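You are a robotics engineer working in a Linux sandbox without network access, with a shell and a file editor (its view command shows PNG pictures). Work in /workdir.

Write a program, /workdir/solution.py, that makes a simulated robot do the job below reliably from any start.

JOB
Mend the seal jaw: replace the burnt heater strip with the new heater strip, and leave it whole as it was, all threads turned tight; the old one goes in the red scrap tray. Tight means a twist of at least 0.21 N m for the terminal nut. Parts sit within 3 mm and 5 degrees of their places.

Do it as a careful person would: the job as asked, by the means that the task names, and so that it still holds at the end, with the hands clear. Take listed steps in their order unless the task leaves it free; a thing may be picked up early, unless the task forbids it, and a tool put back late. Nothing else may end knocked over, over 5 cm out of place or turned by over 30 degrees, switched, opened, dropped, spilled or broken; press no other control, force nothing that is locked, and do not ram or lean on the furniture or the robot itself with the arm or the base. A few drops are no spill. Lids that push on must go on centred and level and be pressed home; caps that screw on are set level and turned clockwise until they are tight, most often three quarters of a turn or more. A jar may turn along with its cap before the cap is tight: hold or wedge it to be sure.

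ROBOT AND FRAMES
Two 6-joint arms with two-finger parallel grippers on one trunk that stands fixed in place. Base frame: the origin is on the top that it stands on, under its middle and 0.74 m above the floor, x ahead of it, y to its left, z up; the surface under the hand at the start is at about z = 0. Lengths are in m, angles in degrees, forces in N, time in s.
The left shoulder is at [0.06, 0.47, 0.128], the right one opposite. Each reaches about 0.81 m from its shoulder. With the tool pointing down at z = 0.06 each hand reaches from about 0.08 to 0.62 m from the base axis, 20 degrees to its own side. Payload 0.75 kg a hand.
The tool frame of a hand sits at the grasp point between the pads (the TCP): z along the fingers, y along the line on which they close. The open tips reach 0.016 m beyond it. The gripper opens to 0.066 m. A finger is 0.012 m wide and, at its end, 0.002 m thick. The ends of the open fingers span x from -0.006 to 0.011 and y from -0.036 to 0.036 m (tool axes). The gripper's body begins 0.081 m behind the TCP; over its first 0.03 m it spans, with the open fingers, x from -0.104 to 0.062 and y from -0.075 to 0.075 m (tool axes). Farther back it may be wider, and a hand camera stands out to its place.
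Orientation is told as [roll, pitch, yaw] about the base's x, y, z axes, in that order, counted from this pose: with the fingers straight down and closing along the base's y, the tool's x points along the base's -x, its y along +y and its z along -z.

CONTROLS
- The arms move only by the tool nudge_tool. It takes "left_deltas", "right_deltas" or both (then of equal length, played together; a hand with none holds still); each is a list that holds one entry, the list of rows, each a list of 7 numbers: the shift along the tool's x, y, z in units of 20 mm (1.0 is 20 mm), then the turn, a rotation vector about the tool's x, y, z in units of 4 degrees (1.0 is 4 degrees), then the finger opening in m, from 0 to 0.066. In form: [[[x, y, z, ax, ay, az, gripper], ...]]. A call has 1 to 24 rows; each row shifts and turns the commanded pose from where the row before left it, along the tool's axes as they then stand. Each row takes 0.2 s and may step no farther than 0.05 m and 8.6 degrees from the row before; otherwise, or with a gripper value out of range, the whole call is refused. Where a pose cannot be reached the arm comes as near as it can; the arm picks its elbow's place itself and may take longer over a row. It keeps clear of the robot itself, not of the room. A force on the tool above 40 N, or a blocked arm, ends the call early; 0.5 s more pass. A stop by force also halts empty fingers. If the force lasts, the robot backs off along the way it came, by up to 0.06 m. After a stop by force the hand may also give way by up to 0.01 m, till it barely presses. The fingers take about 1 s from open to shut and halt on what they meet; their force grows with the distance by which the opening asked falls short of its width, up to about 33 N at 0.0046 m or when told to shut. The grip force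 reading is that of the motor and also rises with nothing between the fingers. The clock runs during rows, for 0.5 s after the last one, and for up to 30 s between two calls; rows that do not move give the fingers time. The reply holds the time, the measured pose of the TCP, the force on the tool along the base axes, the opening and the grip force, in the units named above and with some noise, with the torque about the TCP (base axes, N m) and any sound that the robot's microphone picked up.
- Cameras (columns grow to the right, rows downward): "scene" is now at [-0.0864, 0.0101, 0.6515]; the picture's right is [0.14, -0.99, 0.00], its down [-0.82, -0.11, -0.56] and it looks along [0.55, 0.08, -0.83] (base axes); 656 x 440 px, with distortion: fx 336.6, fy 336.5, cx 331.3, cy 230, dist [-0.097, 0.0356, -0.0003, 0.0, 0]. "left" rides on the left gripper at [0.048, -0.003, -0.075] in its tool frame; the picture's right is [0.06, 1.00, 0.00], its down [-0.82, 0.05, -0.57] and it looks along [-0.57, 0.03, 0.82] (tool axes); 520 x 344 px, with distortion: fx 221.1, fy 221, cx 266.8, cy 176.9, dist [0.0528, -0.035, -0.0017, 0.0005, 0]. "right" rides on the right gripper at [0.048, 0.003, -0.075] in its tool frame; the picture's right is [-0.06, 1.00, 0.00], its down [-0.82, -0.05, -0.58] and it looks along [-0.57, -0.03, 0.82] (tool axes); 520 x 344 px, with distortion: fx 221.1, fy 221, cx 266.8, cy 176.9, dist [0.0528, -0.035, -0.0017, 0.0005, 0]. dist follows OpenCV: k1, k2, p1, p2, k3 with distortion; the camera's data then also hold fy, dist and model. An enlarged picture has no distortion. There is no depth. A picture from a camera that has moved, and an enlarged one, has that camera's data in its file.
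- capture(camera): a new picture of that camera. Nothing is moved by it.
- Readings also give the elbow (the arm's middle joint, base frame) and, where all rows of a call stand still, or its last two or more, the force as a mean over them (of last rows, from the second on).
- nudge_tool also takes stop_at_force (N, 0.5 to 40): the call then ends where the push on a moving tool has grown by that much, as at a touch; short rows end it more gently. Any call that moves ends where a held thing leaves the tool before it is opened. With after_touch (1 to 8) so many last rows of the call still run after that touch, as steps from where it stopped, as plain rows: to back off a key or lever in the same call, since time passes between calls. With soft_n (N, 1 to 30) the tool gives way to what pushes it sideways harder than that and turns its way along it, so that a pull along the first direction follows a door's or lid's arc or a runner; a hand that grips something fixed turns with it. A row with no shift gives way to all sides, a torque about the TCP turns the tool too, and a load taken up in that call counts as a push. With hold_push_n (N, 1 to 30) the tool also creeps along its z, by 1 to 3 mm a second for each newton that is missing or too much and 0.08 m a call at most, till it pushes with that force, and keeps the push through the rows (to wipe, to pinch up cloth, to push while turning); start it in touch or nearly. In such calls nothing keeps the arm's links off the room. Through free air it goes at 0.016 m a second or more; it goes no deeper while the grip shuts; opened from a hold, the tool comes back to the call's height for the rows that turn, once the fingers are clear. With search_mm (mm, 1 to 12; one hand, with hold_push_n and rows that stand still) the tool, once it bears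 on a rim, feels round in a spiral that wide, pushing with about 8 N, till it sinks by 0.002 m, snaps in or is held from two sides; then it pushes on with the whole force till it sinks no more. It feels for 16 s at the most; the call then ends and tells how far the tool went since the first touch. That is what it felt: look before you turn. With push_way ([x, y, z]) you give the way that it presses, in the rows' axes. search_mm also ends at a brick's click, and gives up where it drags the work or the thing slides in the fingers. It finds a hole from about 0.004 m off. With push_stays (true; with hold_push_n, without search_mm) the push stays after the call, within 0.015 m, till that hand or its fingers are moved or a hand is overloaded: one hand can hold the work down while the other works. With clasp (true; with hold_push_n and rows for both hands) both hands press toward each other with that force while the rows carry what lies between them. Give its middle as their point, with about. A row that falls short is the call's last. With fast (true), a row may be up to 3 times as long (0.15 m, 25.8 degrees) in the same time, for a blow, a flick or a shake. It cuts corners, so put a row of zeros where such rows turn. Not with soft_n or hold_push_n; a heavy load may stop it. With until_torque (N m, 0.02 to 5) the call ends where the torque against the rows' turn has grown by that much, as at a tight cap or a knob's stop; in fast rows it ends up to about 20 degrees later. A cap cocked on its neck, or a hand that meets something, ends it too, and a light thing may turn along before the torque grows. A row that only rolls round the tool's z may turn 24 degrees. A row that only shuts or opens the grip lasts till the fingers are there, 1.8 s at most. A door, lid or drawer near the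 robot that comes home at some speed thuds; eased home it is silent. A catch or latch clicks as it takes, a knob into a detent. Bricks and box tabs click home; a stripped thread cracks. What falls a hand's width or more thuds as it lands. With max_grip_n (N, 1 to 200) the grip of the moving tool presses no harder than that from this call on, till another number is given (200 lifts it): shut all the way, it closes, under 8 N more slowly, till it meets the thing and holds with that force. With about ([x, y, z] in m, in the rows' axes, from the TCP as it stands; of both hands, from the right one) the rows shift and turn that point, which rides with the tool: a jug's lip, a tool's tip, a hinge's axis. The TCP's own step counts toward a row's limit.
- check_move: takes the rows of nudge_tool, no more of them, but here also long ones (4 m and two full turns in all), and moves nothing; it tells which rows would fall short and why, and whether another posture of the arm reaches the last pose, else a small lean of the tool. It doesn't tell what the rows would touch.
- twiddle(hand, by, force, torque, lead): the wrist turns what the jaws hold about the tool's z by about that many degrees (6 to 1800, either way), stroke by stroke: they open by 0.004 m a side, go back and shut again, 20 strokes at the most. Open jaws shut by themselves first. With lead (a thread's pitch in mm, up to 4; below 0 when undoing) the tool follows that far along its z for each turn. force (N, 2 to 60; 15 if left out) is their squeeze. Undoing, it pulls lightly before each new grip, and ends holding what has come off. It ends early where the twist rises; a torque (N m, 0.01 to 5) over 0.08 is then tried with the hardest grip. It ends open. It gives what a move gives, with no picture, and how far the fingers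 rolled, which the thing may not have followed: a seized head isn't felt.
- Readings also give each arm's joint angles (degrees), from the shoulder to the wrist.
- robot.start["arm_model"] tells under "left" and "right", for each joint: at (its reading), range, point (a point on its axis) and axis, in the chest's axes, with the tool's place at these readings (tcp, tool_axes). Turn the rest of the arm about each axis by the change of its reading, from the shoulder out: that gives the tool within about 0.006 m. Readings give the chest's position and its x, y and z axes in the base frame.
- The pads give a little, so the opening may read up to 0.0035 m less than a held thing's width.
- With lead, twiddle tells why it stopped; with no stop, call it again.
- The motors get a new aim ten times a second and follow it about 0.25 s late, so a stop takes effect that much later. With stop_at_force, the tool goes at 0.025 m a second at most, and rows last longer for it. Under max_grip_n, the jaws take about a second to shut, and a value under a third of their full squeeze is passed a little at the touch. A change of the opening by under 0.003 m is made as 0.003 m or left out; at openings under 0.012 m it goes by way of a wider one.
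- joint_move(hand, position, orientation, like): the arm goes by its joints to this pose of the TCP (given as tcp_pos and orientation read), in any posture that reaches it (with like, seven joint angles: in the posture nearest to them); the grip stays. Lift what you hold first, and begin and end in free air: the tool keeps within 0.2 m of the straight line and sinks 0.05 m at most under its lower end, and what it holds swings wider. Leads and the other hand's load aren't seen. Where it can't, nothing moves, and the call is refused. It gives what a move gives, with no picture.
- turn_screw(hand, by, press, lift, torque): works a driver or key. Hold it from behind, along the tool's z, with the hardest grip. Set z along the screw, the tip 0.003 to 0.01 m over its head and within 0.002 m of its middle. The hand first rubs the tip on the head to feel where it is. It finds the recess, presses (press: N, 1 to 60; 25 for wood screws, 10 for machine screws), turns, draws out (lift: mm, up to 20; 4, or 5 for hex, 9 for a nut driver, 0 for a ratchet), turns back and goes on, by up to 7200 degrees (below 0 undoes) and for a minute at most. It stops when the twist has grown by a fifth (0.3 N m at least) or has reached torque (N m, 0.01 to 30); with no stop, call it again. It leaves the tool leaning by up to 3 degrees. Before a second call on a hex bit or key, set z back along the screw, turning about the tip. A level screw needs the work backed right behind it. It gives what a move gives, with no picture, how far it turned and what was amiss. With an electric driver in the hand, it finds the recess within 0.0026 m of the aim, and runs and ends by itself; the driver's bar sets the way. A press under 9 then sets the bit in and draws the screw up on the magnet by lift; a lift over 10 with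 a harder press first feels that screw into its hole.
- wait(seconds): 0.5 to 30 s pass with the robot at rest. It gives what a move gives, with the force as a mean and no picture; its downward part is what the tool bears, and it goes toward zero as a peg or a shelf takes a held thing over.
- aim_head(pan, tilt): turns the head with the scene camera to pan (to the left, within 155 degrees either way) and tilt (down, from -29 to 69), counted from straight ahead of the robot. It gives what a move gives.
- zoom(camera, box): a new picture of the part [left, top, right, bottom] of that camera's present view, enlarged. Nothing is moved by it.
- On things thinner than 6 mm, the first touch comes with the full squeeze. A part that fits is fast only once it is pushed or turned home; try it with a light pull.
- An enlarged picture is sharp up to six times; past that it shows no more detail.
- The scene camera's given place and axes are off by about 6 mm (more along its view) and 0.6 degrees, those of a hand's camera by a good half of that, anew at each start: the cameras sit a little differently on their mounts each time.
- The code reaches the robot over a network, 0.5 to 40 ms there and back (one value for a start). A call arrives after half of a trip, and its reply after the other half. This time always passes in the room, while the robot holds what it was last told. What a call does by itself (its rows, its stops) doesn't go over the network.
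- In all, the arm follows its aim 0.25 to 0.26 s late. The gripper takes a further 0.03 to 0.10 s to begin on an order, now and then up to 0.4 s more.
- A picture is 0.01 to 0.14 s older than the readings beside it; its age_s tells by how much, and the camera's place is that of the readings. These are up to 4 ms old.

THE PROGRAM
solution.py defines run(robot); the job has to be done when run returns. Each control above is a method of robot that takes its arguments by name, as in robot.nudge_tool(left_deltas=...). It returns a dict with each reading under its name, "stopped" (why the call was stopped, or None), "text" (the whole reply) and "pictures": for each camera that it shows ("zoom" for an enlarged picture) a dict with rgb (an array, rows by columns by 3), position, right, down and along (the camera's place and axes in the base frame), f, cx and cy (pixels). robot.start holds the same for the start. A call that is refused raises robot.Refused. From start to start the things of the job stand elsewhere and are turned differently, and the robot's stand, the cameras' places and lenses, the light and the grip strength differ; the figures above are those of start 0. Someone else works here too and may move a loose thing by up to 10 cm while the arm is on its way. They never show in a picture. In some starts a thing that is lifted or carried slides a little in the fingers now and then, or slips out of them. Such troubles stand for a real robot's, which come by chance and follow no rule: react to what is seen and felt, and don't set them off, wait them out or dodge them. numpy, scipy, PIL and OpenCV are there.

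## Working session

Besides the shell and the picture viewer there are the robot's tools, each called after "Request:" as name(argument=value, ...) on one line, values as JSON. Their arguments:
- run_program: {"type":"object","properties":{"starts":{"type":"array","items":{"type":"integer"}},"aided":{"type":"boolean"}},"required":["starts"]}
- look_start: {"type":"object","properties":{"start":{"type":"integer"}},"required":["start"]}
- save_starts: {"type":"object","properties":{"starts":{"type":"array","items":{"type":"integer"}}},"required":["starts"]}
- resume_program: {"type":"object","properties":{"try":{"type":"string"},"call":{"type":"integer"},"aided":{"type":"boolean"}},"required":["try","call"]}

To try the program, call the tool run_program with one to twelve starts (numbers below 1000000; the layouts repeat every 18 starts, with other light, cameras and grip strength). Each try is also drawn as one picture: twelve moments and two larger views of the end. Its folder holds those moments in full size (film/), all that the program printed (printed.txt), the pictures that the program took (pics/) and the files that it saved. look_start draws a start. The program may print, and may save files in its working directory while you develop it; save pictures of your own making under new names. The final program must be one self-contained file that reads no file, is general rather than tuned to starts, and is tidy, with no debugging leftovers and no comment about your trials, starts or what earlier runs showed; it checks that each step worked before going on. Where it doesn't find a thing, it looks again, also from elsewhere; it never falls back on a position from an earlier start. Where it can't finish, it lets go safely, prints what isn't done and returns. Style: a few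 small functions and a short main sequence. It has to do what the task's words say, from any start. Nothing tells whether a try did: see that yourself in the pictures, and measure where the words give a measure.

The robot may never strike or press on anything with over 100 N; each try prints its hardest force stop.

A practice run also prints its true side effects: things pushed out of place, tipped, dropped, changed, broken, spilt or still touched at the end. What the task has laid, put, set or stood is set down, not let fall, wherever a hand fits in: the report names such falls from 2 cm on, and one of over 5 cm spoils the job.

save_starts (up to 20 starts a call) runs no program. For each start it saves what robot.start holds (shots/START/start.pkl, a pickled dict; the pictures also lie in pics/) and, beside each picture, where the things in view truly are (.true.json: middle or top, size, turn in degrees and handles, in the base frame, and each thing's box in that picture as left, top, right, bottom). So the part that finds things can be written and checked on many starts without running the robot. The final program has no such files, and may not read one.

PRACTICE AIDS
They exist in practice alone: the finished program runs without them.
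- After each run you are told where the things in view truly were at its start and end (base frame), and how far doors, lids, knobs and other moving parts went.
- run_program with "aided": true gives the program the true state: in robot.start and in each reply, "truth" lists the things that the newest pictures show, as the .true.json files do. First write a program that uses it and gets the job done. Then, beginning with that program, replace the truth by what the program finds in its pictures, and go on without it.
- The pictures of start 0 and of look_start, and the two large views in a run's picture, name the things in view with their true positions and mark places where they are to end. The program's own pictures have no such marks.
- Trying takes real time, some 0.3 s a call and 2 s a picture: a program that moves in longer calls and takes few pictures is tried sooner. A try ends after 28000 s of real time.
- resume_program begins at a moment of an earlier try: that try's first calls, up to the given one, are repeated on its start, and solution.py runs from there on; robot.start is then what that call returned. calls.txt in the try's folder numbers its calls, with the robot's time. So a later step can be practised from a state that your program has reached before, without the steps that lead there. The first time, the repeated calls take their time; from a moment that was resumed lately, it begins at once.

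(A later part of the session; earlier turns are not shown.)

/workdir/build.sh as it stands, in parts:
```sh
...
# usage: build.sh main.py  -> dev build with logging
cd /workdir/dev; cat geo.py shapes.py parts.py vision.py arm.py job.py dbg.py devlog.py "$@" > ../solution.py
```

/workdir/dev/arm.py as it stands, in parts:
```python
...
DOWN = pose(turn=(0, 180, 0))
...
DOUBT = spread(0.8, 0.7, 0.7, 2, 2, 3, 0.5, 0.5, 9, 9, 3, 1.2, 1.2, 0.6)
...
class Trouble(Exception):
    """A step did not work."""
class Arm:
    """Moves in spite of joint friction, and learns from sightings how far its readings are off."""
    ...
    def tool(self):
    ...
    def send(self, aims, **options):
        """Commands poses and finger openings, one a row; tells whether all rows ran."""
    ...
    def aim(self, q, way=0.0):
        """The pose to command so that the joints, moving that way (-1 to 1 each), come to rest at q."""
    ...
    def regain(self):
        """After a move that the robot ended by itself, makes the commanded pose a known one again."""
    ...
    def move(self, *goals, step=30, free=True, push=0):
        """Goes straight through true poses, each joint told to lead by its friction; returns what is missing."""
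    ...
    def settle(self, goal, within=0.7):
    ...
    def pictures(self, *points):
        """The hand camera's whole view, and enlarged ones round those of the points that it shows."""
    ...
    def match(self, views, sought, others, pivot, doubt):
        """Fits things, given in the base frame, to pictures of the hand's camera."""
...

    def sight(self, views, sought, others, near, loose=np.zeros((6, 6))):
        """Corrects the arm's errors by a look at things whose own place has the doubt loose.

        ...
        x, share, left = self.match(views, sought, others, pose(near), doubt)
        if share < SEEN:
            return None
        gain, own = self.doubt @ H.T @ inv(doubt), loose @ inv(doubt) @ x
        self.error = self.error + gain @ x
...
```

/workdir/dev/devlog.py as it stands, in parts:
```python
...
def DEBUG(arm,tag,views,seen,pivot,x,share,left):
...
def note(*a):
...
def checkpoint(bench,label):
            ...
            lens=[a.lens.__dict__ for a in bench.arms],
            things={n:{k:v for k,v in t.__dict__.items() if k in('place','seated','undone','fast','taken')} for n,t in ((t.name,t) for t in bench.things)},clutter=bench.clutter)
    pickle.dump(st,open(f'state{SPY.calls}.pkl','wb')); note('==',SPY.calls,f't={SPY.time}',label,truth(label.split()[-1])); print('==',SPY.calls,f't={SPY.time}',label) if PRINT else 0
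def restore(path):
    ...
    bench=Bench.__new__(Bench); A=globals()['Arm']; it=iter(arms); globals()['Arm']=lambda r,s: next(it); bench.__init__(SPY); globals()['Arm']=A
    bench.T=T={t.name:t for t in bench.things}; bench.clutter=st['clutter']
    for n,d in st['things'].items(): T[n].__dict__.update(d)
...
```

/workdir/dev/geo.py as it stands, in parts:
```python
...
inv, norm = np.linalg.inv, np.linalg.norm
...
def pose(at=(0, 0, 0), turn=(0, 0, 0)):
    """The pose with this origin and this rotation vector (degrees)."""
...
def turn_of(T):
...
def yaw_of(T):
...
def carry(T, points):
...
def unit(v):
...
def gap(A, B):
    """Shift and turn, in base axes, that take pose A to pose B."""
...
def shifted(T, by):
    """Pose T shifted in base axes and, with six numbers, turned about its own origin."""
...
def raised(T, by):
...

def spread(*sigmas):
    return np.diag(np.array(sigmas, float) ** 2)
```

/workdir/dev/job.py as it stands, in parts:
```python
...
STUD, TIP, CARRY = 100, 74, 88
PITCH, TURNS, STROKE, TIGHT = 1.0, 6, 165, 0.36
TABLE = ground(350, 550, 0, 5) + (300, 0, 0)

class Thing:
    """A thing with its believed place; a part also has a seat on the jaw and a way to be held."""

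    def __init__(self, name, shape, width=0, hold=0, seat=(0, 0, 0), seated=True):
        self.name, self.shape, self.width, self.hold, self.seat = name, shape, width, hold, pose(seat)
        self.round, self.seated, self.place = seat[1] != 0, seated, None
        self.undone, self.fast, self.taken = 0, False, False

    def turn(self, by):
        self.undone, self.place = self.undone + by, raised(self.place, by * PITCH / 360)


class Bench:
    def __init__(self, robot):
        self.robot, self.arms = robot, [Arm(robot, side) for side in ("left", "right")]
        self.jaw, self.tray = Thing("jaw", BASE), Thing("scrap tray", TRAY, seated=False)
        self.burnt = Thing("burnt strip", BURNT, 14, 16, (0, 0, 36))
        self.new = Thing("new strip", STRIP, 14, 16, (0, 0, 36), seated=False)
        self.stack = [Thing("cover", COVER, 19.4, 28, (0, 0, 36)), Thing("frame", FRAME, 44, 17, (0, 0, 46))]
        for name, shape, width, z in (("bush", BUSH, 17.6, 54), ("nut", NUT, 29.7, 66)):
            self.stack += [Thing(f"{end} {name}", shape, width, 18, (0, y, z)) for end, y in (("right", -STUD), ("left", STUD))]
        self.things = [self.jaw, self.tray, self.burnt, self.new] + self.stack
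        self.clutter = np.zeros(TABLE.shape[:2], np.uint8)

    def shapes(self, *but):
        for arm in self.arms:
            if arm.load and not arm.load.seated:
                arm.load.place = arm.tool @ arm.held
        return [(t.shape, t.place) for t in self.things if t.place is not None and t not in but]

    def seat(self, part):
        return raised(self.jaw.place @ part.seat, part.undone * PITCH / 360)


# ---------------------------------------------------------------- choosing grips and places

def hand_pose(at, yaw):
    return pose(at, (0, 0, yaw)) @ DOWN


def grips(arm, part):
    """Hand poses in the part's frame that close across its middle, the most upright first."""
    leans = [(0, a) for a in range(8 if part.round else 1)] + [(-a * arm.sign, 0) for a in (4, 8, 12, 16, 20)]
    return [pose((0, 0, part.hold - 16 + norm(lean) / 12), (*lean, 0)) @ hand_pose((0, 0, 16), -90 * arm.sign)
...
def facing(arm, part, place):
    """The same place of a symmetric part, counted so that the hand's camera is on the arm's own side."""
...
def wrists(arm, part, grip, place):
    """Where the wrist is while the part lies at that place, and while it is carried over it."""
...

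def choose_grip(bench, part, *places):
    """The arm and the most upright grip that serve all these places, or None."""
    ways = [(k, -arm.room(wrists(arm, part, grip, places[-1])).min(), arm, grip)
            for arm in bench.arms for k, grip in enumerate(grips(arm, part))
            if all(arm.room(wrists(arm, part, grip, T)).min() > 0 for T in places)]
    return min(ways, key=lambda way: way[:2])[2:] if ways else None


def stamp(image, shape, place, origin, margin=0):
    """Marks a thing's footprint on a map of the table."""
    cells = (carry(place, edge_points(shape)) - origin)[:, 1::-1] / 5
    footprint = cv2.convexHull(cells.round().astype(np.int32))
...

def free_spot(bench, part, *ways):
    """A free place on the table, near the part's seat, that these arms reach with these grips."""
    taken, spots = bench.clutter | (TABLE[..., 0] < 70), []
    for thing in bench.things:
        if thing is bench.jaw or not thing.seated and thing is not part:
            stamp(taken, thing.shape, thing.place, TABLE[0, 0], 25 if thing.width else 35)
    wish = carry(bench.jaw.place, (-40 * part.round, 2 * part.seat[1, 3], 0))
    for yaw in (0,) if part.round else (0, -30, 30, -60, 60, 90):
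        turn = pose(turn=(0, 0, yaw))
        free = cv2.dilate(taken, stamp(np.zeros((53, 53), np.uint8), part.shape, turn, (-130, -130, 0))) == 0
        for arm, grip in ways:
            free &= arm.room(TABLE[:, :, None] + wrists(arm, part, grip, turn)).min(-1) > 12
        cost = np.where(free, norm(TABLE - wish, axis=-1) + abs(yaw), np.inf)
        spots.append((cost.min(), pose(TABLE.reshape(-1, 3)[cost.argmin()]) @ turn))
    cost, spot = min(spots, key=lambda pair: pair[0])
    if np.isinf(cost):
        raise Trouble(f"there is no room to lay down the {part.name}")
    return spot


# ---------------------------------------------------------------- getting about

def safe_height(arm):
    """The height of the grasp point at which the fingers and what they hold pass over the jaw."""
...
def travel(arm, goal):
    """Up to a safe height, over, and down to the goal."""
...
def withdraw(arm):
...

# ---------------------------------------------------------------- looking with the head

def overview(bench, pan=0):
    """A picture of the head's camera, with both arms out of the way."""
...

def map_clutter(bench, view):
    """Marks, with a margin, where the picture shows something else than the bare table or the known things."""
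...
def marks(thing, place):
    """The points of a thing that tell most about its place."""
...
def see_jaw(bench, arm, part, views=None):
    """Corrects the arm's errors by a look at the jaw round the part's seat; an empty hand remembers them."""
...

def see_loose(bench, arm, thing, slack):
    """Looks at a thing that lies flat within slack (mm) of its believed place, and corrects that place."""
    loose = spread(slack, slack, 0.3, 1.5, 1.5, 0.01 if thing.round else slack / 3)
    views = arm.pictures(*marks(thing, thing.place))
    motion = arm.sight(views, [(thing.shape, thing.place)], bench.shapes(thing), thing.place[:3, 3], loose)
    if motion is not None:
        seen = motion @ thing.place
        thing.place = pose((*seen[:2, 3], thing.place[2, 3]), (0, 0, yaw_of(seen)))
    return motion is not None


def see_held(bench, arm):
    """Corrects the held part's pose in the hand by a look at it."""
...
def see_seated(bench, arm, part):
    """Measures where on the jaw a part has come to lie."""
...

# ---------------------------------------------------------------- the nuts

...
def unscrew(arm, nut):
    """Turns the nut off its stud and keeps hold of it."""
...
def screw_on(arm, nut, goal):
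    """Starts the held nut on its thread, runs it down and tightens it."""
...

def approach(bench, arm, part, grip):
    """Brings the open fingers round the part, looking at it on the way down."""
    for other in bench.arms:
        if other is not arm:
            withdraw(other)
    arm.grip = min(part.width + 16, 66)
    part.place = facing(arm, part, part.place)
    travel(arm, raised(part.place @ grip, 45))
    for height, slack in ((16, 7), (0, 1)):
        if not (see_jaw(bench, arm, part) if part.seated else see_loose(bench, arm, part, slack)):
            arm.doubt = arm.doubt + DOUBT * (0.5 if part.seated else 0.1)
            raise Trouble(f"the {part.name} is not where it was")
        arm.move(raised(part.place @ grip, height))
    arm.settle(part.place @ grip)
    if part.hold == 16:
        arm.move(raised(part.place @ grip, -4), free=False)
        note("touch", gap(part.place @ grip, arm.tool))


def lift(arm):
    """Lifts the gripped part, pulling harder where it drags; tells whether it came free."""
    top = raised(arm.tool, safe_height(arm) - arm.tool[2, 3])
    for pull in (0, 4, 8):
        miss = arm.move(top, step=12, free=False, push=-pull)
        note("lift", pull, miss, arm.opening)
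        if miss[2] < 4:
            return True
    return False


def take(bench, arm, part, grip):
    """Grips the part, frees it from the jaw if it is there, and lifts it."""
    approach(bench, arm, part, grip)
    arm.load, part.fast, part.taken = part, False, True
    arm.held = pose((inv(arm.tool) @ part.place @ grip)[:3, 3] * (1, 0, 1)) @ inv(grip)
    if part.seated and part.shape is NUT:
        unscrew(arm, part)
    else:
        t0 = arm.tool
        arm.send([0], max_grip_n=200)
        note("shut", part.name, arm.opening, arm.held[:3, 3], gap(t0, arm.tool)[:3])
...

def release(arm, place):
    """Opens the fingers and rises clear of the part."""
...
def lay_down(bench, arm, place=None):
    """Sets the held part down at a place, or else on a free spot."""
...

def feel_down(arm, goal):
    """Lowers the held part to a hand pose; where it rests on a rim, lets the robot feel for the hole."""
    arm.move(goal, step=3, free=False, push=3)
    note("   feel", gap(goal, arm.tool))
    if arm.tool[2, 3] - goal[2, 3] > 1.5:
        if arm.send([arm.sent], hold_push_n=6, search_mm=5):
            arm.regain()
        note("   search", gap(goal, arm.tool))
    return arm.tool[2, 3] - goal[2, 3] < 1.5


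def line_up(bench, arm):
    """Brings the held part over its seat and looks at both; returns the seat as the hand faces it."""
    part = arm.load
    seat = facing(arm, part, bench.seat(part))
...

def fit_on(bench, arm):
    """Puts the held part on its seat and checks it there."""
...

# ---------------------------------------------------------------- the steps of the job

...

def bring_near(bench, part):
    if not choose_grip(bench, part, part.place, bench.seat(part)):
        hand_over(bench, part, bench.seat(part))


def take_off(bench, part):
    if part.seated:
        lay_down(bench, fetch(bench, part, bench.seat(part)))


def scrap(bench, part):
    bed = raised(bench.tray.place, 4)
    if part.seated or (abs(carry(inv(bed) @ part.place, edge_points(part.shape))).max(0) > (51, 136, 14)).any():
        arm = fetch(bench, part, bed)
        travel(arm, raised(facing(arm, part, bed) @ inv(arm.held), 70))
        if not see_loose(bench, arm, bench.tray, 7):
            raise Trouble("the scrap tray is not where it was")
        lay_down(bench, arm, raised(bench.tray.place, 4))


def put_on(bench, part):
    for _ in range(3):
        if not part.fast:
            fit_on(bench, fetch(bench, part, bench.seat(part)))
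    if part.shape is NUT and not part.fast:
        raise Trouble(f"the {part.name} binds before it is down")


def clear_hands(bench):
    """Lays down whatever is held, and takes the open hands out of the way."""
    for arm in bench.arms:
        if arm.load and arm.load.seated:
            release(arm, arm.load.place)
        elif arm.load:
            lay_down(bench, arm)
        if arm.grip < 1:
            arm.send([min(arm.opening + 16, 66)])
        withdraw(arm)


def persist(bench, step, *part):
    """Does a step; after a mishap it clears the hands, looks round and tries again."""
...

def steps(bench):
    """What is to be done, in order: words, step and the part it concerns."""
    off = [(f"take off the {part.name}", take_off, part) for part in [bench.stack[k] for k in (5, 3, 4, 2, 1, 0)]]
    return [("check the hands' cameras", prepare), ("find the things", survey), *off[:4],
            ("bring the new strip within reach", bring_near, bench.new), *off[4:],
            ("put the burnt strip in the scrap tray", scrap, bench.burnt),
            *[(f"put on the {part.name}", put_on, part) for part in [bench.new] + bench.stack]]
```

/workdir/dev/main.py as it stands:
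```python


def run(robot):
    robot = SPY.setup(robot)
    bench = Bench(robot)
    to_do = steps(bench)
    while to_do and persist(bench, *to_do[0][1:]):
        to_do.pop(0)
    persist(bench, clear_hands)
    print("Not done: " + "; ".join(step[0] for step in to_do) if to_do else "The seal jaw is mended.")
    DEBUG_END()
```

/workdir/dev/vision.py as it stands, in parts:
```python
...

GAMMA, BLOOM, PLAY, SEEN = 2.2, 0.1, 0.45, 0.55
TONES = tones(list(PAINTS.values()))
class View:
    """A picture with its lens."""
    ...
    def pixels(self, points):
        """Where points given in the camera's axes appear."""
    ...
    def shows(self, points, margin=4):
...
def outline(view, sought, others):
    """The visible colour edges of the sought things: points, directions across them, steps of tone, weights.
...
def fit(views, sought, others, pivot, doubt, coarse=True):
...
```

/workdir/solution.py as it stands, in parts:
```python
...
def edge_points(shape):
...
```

View /workdir/pics/m.png

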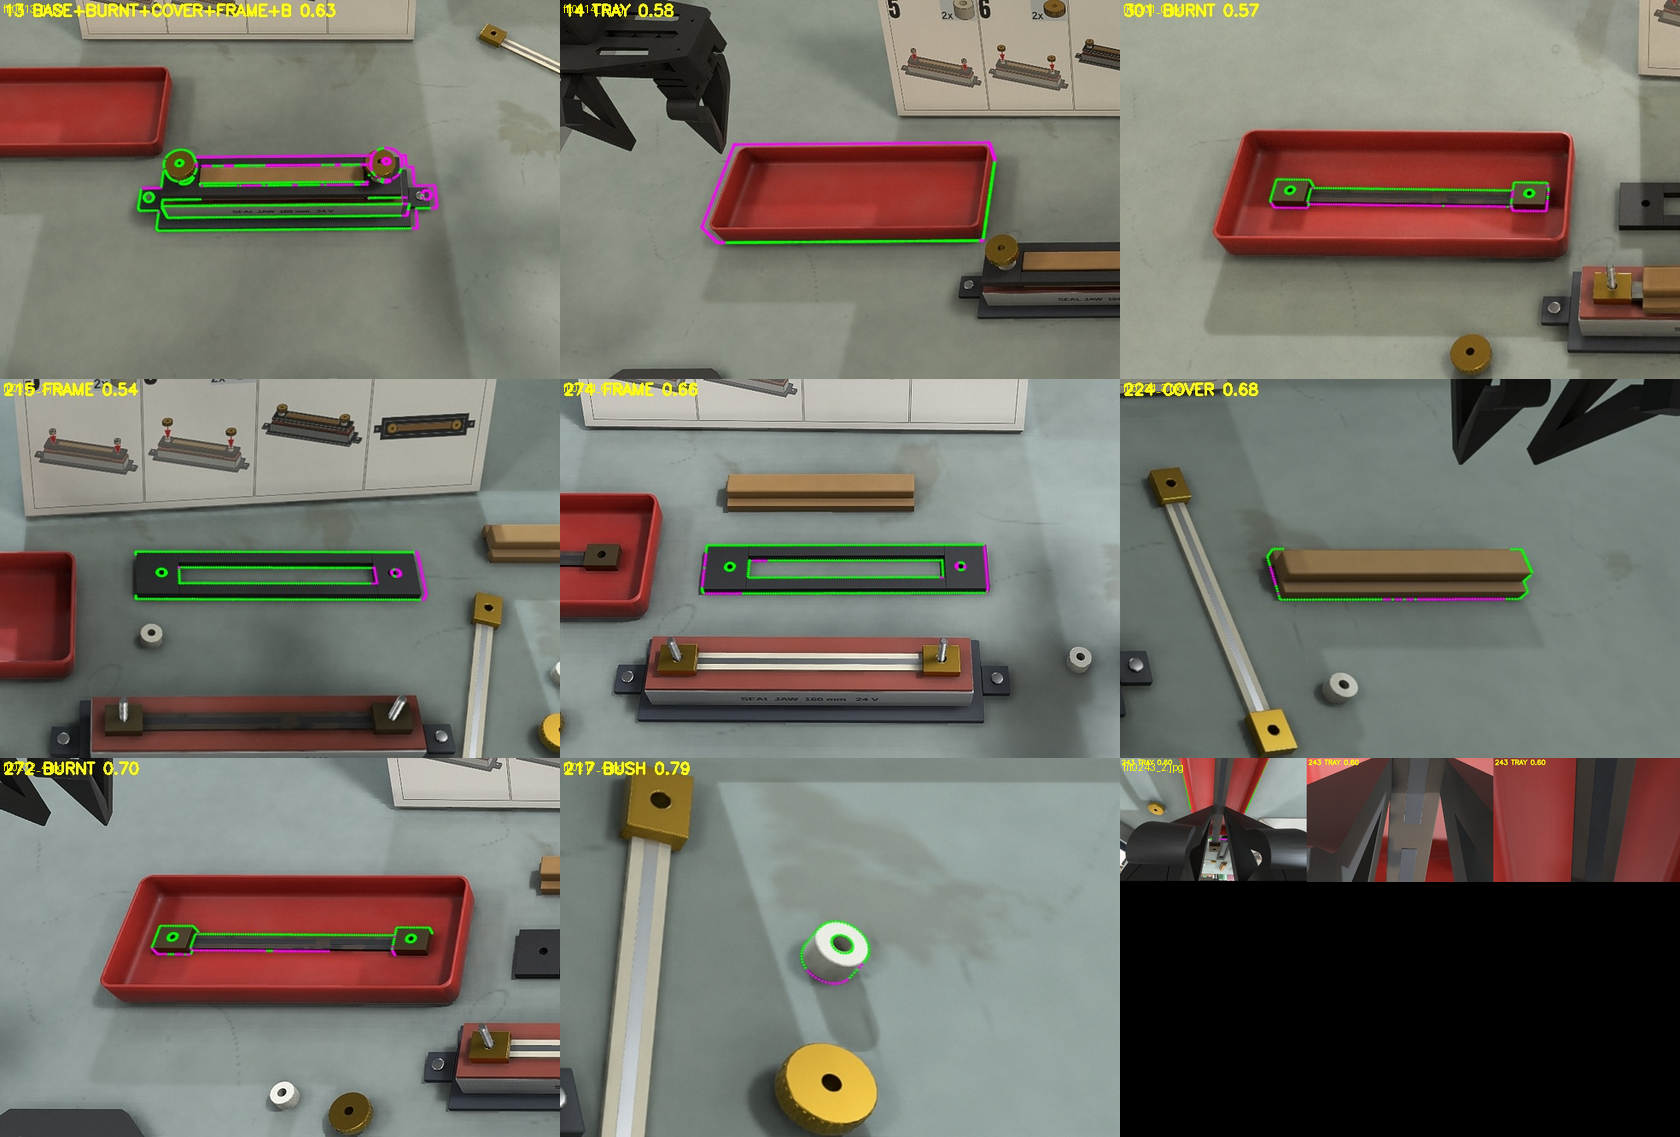

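```bash
cd /workdir/dev; python3 - <<'EOF'
import re
def sub(path,a,b,n=1):
    s=open(path).read(); assert s.count(a)>=1,(path,a); open(path,'w').write(s.replace(a,b) if n==0 else s.replace(a,b,n))
def between(path,a,b,new):
    s=open(path).read(); i=s.index(a); j=s.index(b,i) if b else len(s); open(path,'w').write(s[:i]+new+s[j:])

sub('geo.py','''def spread(''','''def flat(T):
    return pose(T[:3, 3], (0, 0, yaw_of(T)))


def spread(''')

# ---- arm
sub('arm.py','''    def sight(self, views, sought, others, near, loose=np.zeros((6, 6))):''','''    def sight(self, views, sought, others, near, loose=np.zeros((6, 6)), least=SEEN):''')
sub('arm.py','''        if share < SEEN:
            return None
        gain''','''        if share < least:
            return None
        gain''')
sub('vision.py','GAMMA, BLOOM, PLAY, SEEN = 2.2, 0.1, 0.45, 0.55','GAMMA, BLOOM, PLAY, SEEN, CLEAR = 2.2, 0.1, 0.45, 0.58, 0.74')

J='job.py'
between(J,'class Thing:','# ---------------------------------------------------------------- choosing','''class Thing:
    """A thing with its believed place, None while that is unknown; a part also has a seat and a way to be held."""

    def __init__(self, name, shape, width=0, hold=0, seat=(0, 0, 0), seated=True):
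        self.name, self.shape, self.width, self.hold, self.seat = name, shape, width, hold, pose(seat)
        self.round, self.seated, self.place = seat[1] != 0, seated, None
        self.rim = 10 if shape is COVER else TIP - seat[2]
        self.undone, self.fast, self.taken = 0, False, False

    def turn(self, by):
        self.undone, self.place = self.undone + by, raised(self.place, by * PITCH / 360)


class Bench:
    def __init__(self, robot):
        self.robot, self.arms = robot, [Arm(robot, side) for side in ("left", "right")]
        self.jaw, self.tray = Thing("jaw", BASE), Thing("scrap tray", TRAY, seated=False)
        self.burnt = Thing("burnt strip", BURNT, 14, 16, (0, 0, 36))
        self.new = Thing("new strip", STRIP, 14, 16, (0, 0, 36), seated=False)
        self.stack = [Thing("cover", COVER, 19.4, 28, (0, 0, 36)), Thing("frame", FRAME, 44, 17, (0, 0, 46))]
        for name, shape, width, z in (("bush", BUSH, 17.6, 54), ("nut", NUT, 29.7, 66)):
            self.stack += [Thing(f"{end} {name}", shape, width, 18, (0, y, z)) for end, y in (("right", -STUD), ("left", STUD))]
        self.things = [self.jaw, self.tray, self.burnt, self.new] + self.stack
        self.clutter, self.head = np.zeros(TABLE.shape[:2], np.uint8), pose()

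    def shapes(self, *but):
        for arm in self.arms:
            if arm.load and not arm.load.seated:
                arm.load.place = arm.tool @ arm.held
        return [(t.shape, t.place) for t in self.things if t.place is not None and t not in but]

    def seat(self, part):
        return raised(self.jaw.place @ part.seat, part.undone * PITCH / 360)

    def on_jaw(self, place):
        return place is None or (abs((inv(self.jaw.place) @ place)[:3, 3]) < (32, 130, TIP + 3)).all()


''')
sub(J,"for a in (4, 8, 12, 16, 20)]","for a in (4, 8, 12, 16, 20, -6, -12)]")
between(J,'def choose_grip','def stamp','''def choose_grip(bench, part, *places):
    """The arm and the most upright grip that serve all these places, with a margin if possible; or None."""
    ways = []
    for arm in bench.arms:
        for k, grip in enumerate(grips(arm, part)):
            room = min(arm.room(wrists(arm, part, grip, T)).min() for T in places)
            ways += [(k - min(room, 8) / 3 - room / 1000, arm, grip)] * int(room > 0)
    return min(ways, key=lambda way: way[0])[1:] if ways else None


''')
between(J,'def free_spot','# ---------------------------------------------------------------- getting about','''def free_spot(bench, part, *ways):
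    """A free place on the table, near the part's seat, that these arms reach well with these grips."""
    taken, spots = bench.clutter | (TABLE[..., 0] < 70), []
    for thing in bench.things:
        if thing is bench.jaw or thing is not part and not bench.on_jaw(thing.place):
            stamp(taken, thing.shape, thing.place, TABLE[0, 0], 25 if thing.width else 35)
    wish = carry(bench.jaw.place, (0, 2 * part.seat[1, 3], 0))
    for yaw in (0,) if part.round else (0, -30, 30, -60, 60, 90):
        turn = pose(turn=(0, 0, yaw))
        free = cv2.dilate(taken, stamp(np.zeros((53, 53), np.uint8), part.shape, turn, (-130, -130, 0))) == 0
        room = np.min([arm.room(TABLE[:, :, None] + wrists(arm, part, grip, turn)).min(-1) for arm, grip in ways], axis=0)
        cost = np.where(free & (room > 12), norm(TABLE - wish, axis=-1) + abs(yaw) - 2.5 * np.minimum(room, 100), np.inf)
        spots.append((cost.min(), pose(TABLE.reshape(-1, 3)[cost.argmin()]) @ turn))
    cost, spot = min(spots, key=lambda pair: pair[0])
    if np.isinf(cost):
        raise Trouble(f"there is no room to lay down the {part.name}")
    return spot


''')
between(J,'def overview','def map_clutter','''def overview(bench, pan):
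    """A picture of the head's camera, with both arms out of the way."""
    for arm in bench.arms:
        withdraw(arm)
    bench.robot.aim_head(pan=pan, tilt=58)
    view = View(bench.robot.capture(camera="scene")["pictures"]["scene"])
    view.told = view.told @ bench.head
    return view


def confirm(bench, view, sought, others, guess, depth):
    """Fits things near a guessed place to the head's picture, enlarged; returns the share found and their place."""
    sought = [(shape, guess @ T) for shape, T in sought]
    points = np.vstack([carry(T, edge_points(shape)) for shape, T in sought])
    if view.shows(points).mean() < 0.7 or len(outline(view, sought, others)[0]) < 0.5 * len(outline(view, sought, [])[0]):
        return 0, None
    at = view.pixels(points)
    margin = 22 + 0.25 * np.ptp(at, axis=0).max()
    frame = np.clip([at.min(0) - margin, at.max(0) + margin], 0, view.rgb.shape[1::-1]).astype(int).ravel().tolist()
    close = View(bench.robot.zoom(camera="scene", box=frame)["pictures"]["zoom"])
    ray = np.r_[unit(inv(guess)[:3, 3]), 0, 0, 0]
    x, share, left = fit([close], sought, others, guess, spread(5, 5, 0.3, 0.5, 0.5, 2.5) + depth ** 2 * np.outer(ray, ray))
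    DEBUG(None, "scene", [close], [sought, others], guess, x, share, left)
    return share, flat(view.told @ guess @ pose(x[:3], x[3:]))


def hunt(bench, view, sought, others, yaws, depth):
    """The place on the table at which the head's picture shows the sought things, or None."""
    best = SEEN, None
    for guess in scan(view, sought, others, inv(view.told) @ pose((280, 0, 0)), 480, yaws)[:6]:
        if best[0] < CLEAR:
            best = max(best, confirm(bench, view, sought, others, guess, depth), key=lambda pair: pair[0])
    return best[1]


def find_jaw(bench):
    """Finds the jaw, and from its apparent size how far off the head's camera is along its view."""
    parts = [t for t in bench.things if t.seated]
    for pan in (0, 30, -30):
        view = overview(bench, pan)
        place = hunt(bench, view, [(t.shape, t.seat) for t in parts], [], range(-90, 90, 5), 15)
        if place is not None:
            back = -place[2, 3] / view.told[2, 2]
            bench.head, bench.jaw.place = pose((0, 0, back)), shifted(place, back * view.told[:3, 2])
            note("jaw", back, bench.jaw.place[:3, 3], yaw_of(place))
            for part in parts:
                part.place = bench.seat(part)
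            return
    raise Trouble("the jaw is not to be seen")


def spot(bench, view, thing):
    """Looks for a loose thing where it was, then all over the table; tells whether it was found."""
    eye, sought = inv(view.told), [(thing.shape, pose())]
    others = [(shape, eye @ T) for shape, T in bench.shapes(thing)]
    if thing.place is not None and confirm(bench, view, sought, others, eye @ thing.place, 3)[0] > SEEN:
        return True
    place = hunt(bench, view, sought, others, (0,) if thing.round else range(-90, 90, 5), 3)
    note("spot", thing.name, None if place is None else (place[:3, 3], yaw_of(place)))
    if place is not None:
        thing.place = raised(place, -place[2, 3])
    return place is not None


def survey(bench):
    """Finds all loose things anew, turning the head where one is missing."""
    if bench.jaw.place is None:
        find_jaw(bench)
    missing = [t for t in bench.things if not t.seated]
    for pan in (0, 30, -30):
        view = overview(bench, pan)
        missing = [thing for thing in missing if not spot(bench, view, thing)]
        if pan == 0:
            ahead = view
        if not missing:
            break
    map_clutter(bench, ahead)
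    for thing in missing:
        if thing.place is None and not thing.taken:
            raise Trouble(f"the {thing.name} is not to be seen")


''')
between(J,'def see_loose','def see_held','''def see_loose(bench, arm, thing, slack):
    """Looks at a thing that lies within slack (mm) of its believed place, and corrects that place."""
    loose = spread(slack, slack, 0.3, 1.5, 1.5, 0.01 if thing.round else slack / 3)
    views = arm.pictures(*marks(thing, thing.place))
    motion = arm.sight(views, [(thing.shape, thing.place)], bench.shapes(thing), thing.place[:3, 3], loose,
                       SEEN if bench.on_jaw(thing.place) or thing is bench.tray else CLEAR)
    if motion is not None:
        thing.place = shifted(thing.place, gap(thing.place, motion @ thing.place) * (1, 1, 0, 0, 0, 1))
    return motion is not None


''')
sub(J,'''# ---------------------------------------------------------------- the nuts''','''def search_jaw(bench, part):
    """Looks with a hand whether a lost part lies on the jaw: on its seat, or with one end or both hung up."""
    arm, grip = way_to(bench, part, bench.seat(part))
    seat = facing(arm, part, bench.seat(part))
    hover(bench, arm, raised(seat @ grip, TIP + 30 - seat[2, 3]), 66)
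    views = arm.pictures(*marks(part, raised(seat, part.rim / 2)))
    see_jaw(bench, arm, part, views)
    tilt, share = np.degrees(part.rim / (2 * STUD)), SEEN
    for up, end in [(0, 0), (1, 0)] + [(0.5, -1), (0.5, 1)] * (not part.round):
        rest = seat @ pose((0, 0, up * part.rim), (end * tilt, 0, 0))
        x, found, _ = arm.match(views, [(part.shape, rest)], bench.shapes(part), rest, spread(4, 3, 3, 2, 2, 2))
        if found > share:
            share, part.place = found + 0.03, rest @ pose(x[:3], x[3:])
    if part.place is None:
        raise Trouble(f"the {part.name} is lost")
    note("found on jaw", gap(seat, part.place))
    if norm(gap(seat, part.place)[:4]) < 2.5 and part.shape is not COVER:
        part.seated, part.place = True, seat


# ---------------------------------------------------------------- the nuts''')
sub(J,'''def stamp(''','''def way_to(bench, part, place):
    way = choose_grip(bench, part, place)
    if not way:
        raise Trouble(f"the {part.name} or its goal is out of reach")
    return way


def stamp(''')
sub(J,'''# ---------------------------------------------------------------- looking with the head''','''def hover(bench, arm, goal, opening):
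    """Brings one open hand to the goal, with the other one out of its way."""
    withdraw(bench.arms[arm is bench.arms[0]])
    arm.grip = opening
    travel(arm, goal)


# ---------------------------------------------------------------- looking with the head''')
between(J,'def approach','def release','''def approach(bench, arm, part, grip):
    """Brings the open fingers round the part, looking at it on the way down."""
    part.place = facing(arm, part, part.place)
    hover(bench, arm, raised(part.place @ grip, 45), min(part.width + 16, 66))
    for height, slack in ((16, 7), (0, 1)):
        if not (see_jaw(bench, arm, part) if part.seated else see_loose(bench, arm, part, slack)):
            arm.doubt = arm.doubt + DOUBT * (0.5 if part.seated else 0.1)
            part.place = part.place if part.seated else None
            raise Trouble(f"the {part.name} is not where it was")
        arm.move(raised(part.place @ grip, height))
    arm.settle(part.place @ grip)
    if part.hold == 16:
        arm.move(raised(part.place @ grip, -4), free=False)
        arm.send([arm.aim(arm.q)] * 2)
        note("touch", gap(part.place @ grip, arm.tool))


def ends(arm):
    """The heights of the held part's two ends."""
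    return carry(arm.tool @ arm.held, [(0, -STUD, 0), (0, STUD, 0)])[:, 2]


def draw_off(bench, arm):
    """Raises a long part along the studs in short steps, keeping it level and easing toward an end that drags."""
    held, hole = arm.held, pose((0, STUD * np.sign(-np.diff(ends(arm))[0]), 5))
    start, ease = flat(arm.tool @ held @ hole) @ inv(hole), 0
    for _ in range(14):
        pivot = turn_of(inv(held) @ arm.held)[0]
        goal = start @ pose((0, ease, min(ends(arm).max(), CARRY) + 8 - start[2, 3]), (-pivot, 0, 0))
        arm.move(goal @ inv(held), step=4, free=False)
        see_held(bench, arm)
        note("   draw", ends(arm), round(pivot, 1), ease, gap(goal @ inv(held), arm.tool))
        if ends(arm).min() > TIP + 1:
            return
        ease = np.clip(ease - 1.2 * np.clip(np.fix(np.diff(ends(arm))[0] / 4.5), -1, 1), -3, 3)


def lift(bench, arm):
    """Lifts the gripped part to a safe height; lets go of it if it is stuck."""
    part = arm.load
    if not part.round and part.shape is not COVER and bench.on_jaw(arm.tool @ arm.held):
        draw_off(bench, arm)
    miss = arm.move(raised(arm.tool, max(min(safe_height(arm) - arm.tool[2, 3], 90), 1)), step=12, free=False)
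    note("lift", miss, arm.opening)
    if miss[2] > 12 or ends(arm).min() < TIP - 4 * part.round:
        release(arm, None)
        raise Trouble(f"the {part.name} is stuck")


def take(bench, arm, part, grip):
    """Grips the part, frees it from the jaw if it is there, and lifts it."""
    approach(bench, arm, part, grip)
    arm.load, part.fast, part.taken = part, False, True
    arm.held = pose((inv(arm.tool) @ part.place @ grip)[:3, 3] * (1, 0, 1)) @ inv(grip)
    if part.seated and part.shape is NUT:
        unscrew(arm, part)
    else:
        part.seated = False
        t0 = arm.tool
        arm.send([0], max_grip_n=200)
        note("shut", part.name, arm.opening, arm.held[:3, 3], gap(t0, arm.tool)[:3])
    lift(bench, arm)


def fetch(bench, part, target):
    """Takes the part with an arm that can bring it to the target, handing it over on the table if need be."""
    if part.place is None:
        search_jaw(bench, part)
    way = choose_grip(bench, part, part.place, target) or hand_over(bench, part, target)
    note("fetch", part.name, way[0].side, turn_of(way[1] @ DOWN))
    take(bench, way[0], part, way[1])
    return way[0]


def hand_over(bench, part, target):
    """Lays the part where an arm that reaches the target can take it; returns that arm and its grip."""
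    first, second = way_to(bench, part, part.place), way_to(bench, part, target)
    place = free_spot(bench, part, first, second)
    take(bench, first[0], part, first[1])
    lay_down(bench, first[0], place)
    return second


''')
between(J,'def feel_down','def line_up','''def feel_down(arm, goal):
    """Lowers the held part to a hand pose; where it rests on a rim, pushes, then lets the robot feel for the hole."""
    if arm.move(raised(goal, -1.5), step=3, free=False)[2] < -3:
        note("   straight", gap(goal, arm.tool))
        arm.move(goal, free=False, push=3)
    note("   feel", gap(goal, arm.tool))
    if arm.tool[2, 3] - goal[2, 3] > 1.5:
        if arm.send([arm.sent], hold_push_n=6, search_mm=5):
            arm.regain()
        note("   search", gap(goal, arm.tool))
    return arm.tool[2, 3] - goal[2, 3] < 1.5


''')
between(J,'def fit_on','# ---------------------------------------------------------------- the steps','''def lower(bench, arm, seat):
    """Lowers the held part past the rim and then home; tells whether it went there and stayed level."""
    part, goal = arm.load, seat @ inv(arm.held)
    arm.settle(raised(goal, part.rim + 4), 0.6)
    note("above", gap(raised(goal, part.rim + 4), arm.tool))
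    for height in (part.rim - 5, 0):
        if not feel_down(arm, raised(goal, height)):
            return False
        if not part.round and see_held(bench, arm) and np.ptp(ends(arm)) > 6:
            note("   hung", ends(arm))
            return False
    return True


def fit_on(bench, arm):
    """Puts the held part on its seat and checks it there."""
    part, seat = arm.load, line_up(bench, arm)
    if part.shape is NUT:
        screw_on(arm, part, seat @ inv(arm.held))
        return release(arm, part.place)
    for again in (True, True, False):
        if lower(bench, arm, seat):
            break
        lift(bench, arm)
        if not again:
            bench.stack[0].fast &= part.shape is not FRAME
            raise Trouble(f"the {part.name} does not go down on its seat")
        seat = line_up(bench, arm)
    release(arm, seat)
    part.seated = part.shape is not COVER
    if not (see_jaw(bench, arm, part) if part.seated else see_seated(bench, arm, part)):
        part.seated, part.place = False, None
        raise Trouble(f"the {part.name} is not seen on its seat")
    note("seated", gap(seat, part.place))
    part.seated, part.fast = True, (abs(gap(seat, part.place)[:2]) < (0.9, 1.2)).all()


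''')
between(J,'def bring_near','def persist','''def bring_near(bench, part):
    if part.place is not None and not choose_grip(bench, part, part.place, bench.seat(part)):
        hand_over(bench, part, bench.seat(part))


def take_off(bench, part):
    if bench.on_jaw(part.place):
        lay_down(bench, fetch(bench, part, bench.seat(part)))


def scrap(bench, part):
    bed = raised(bench.tray.place, 4)
    if part.place is None or (abs(carry(inv(bed) @ part.place, edge_points(part.shape))).max(0) > (51, 136, 14)).any():
        arm = fetch(bench, part, bed)
        travel(arm, raised(facing(arm, part, bed) @ inv(arm.held), 70))
        if not see_loose(bench, arm, bench.tray, 7):
            raise Trouble("the scrap tray is not where it was")
        lay_down(bench, arm, raised(bench.tray.place, 4))


def put_on(bench, part):
    if part.shape is FRAME and not bench.stack[0].fast and not bench.on_jaw(part.place):
        put_on(bench, bench.stack[0])
    for _ in range(3):
        if not part.fast:
            fit_on(bench, fetch(bench, part, bench.seat(part)))
    if part.shape is NUT and not part.fast:
        raise Trouble(f"the {part.name} binds before it is down")


def clear_hands(bench):
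    """Lays down whatever is held, and takes the open hands out of the way."""
    for arm in bench.arms:
        if arm.load and arm.load.seated:
            release(arm, arm.load.place)
        elif arm.load:
            lift(bench, arm)
            lay_down(bench, arm)
        if arm.grip < 1:
            arm.send([min(arm.opening + 16, 66)])
        withdraw(arm)


''')
between(J,'def steps(bench)',None,'''def steps(bench):
    """What is to be done, in order: words, step and the part it concerns."""
    return [("check the hands' cameras", prepare), ("find the things", survey),
            ("bring the new strip within reach", bring_near, bench.new),
            *[(f"take off the {bench.stack[k].name}", take_off, bench.stack[k]) for k in (5, 3, 4, 2, 1, 0)],
            ("put the burnt strip in the scrap tray", scrap, bench.burnt),
            *[(f"put on the {part.name}", put_on, part) for part in [bench.new] + bench.stack]]
''')
sub('devlog.py',"clutter=bench.clutter)","clutter=bench.clutter,head=bench.head)")
sub('devlog.py',"bench.clutter=st['clutter']","bench.clutter=st['clutter']; bench.head=st.get('head',pose())")
EOF
cd /workdir; ./build.sh main.py; python3 -m pyflakes solution.py 2>/dev/null | head; python3 dev/s6.py
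```

```text
0; over r0; new l20; left nut l0; left bush l0; right nut r5; right bush r5; frame l20; cover l20; burnt l20
1; new r0; left nut l0; left bush l0; right nut r0; right bush r0; frame r0; cover r0; burnt l8
2; new r4; left nut l0; left bush l0; right nut r0; right bush r0; frame l0; cover l0; burnt l0
3; new r0; left nut r0; left bush r0; right nut r0; right bush r0; frame r0; cover r0; burnt l8
4; new r0; left nut l0; left bush l0; right nut r0; right bush r0; frame r0; cover r0; burnt l0
5; new r0; left nut l0; left bush l0; right nut r0; right bush r0; frame l0; cover l0; burnt l0
6; new r4; left nut l0; left bush l0; right nut r0; right bush r0; frame l0; cover l0; burnt l0
7; new r0; left nut l0; left bush l0; right nut r0; right bush r0; frame l0; cover l0; burnt l0
8; new r0; left nut l0; left bush l0; right nut r0; right bush r0; frame r0; cover r0; burnt l0
9; new r0; left nut l0; left bush l0; right nut r0; right bush r0; frame r0; cover r0; burnt l16
10; new r0; left nut l0; left bush l0; right nut r0; right bush r0; frame r0; cover r0; burnt l0
11; new r0; left nut l0; left bush l0; right nut r0; right bush r0; frame l0; cover l0; burnt l0
12; new r0; left nut l0; left bush l0; right nut r0; right bush r0; frame l0; cover l0; burnt l0
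13; new r0; left nut l0; left bush l0; right nut r0; right bush r0; frame r0; cover r0; burnt l16
14; new r0; left nut l0; left bush l0; right nut r0; right bush r0; frame l0; cover l0; burnt l0
15; new r0; left nut l0; left bush l0; right nut r0; right bush r0; frame r0; cover r0; burnt l4
16; new r0; left nut l0; left bush l0; right nut r0; right bush r0; frame r0; cover r0; burnt l12
17; new r0; left nut l0; left bush l0; right nut r0; right bush r0; frame r0; cover r0; burnt l12
```

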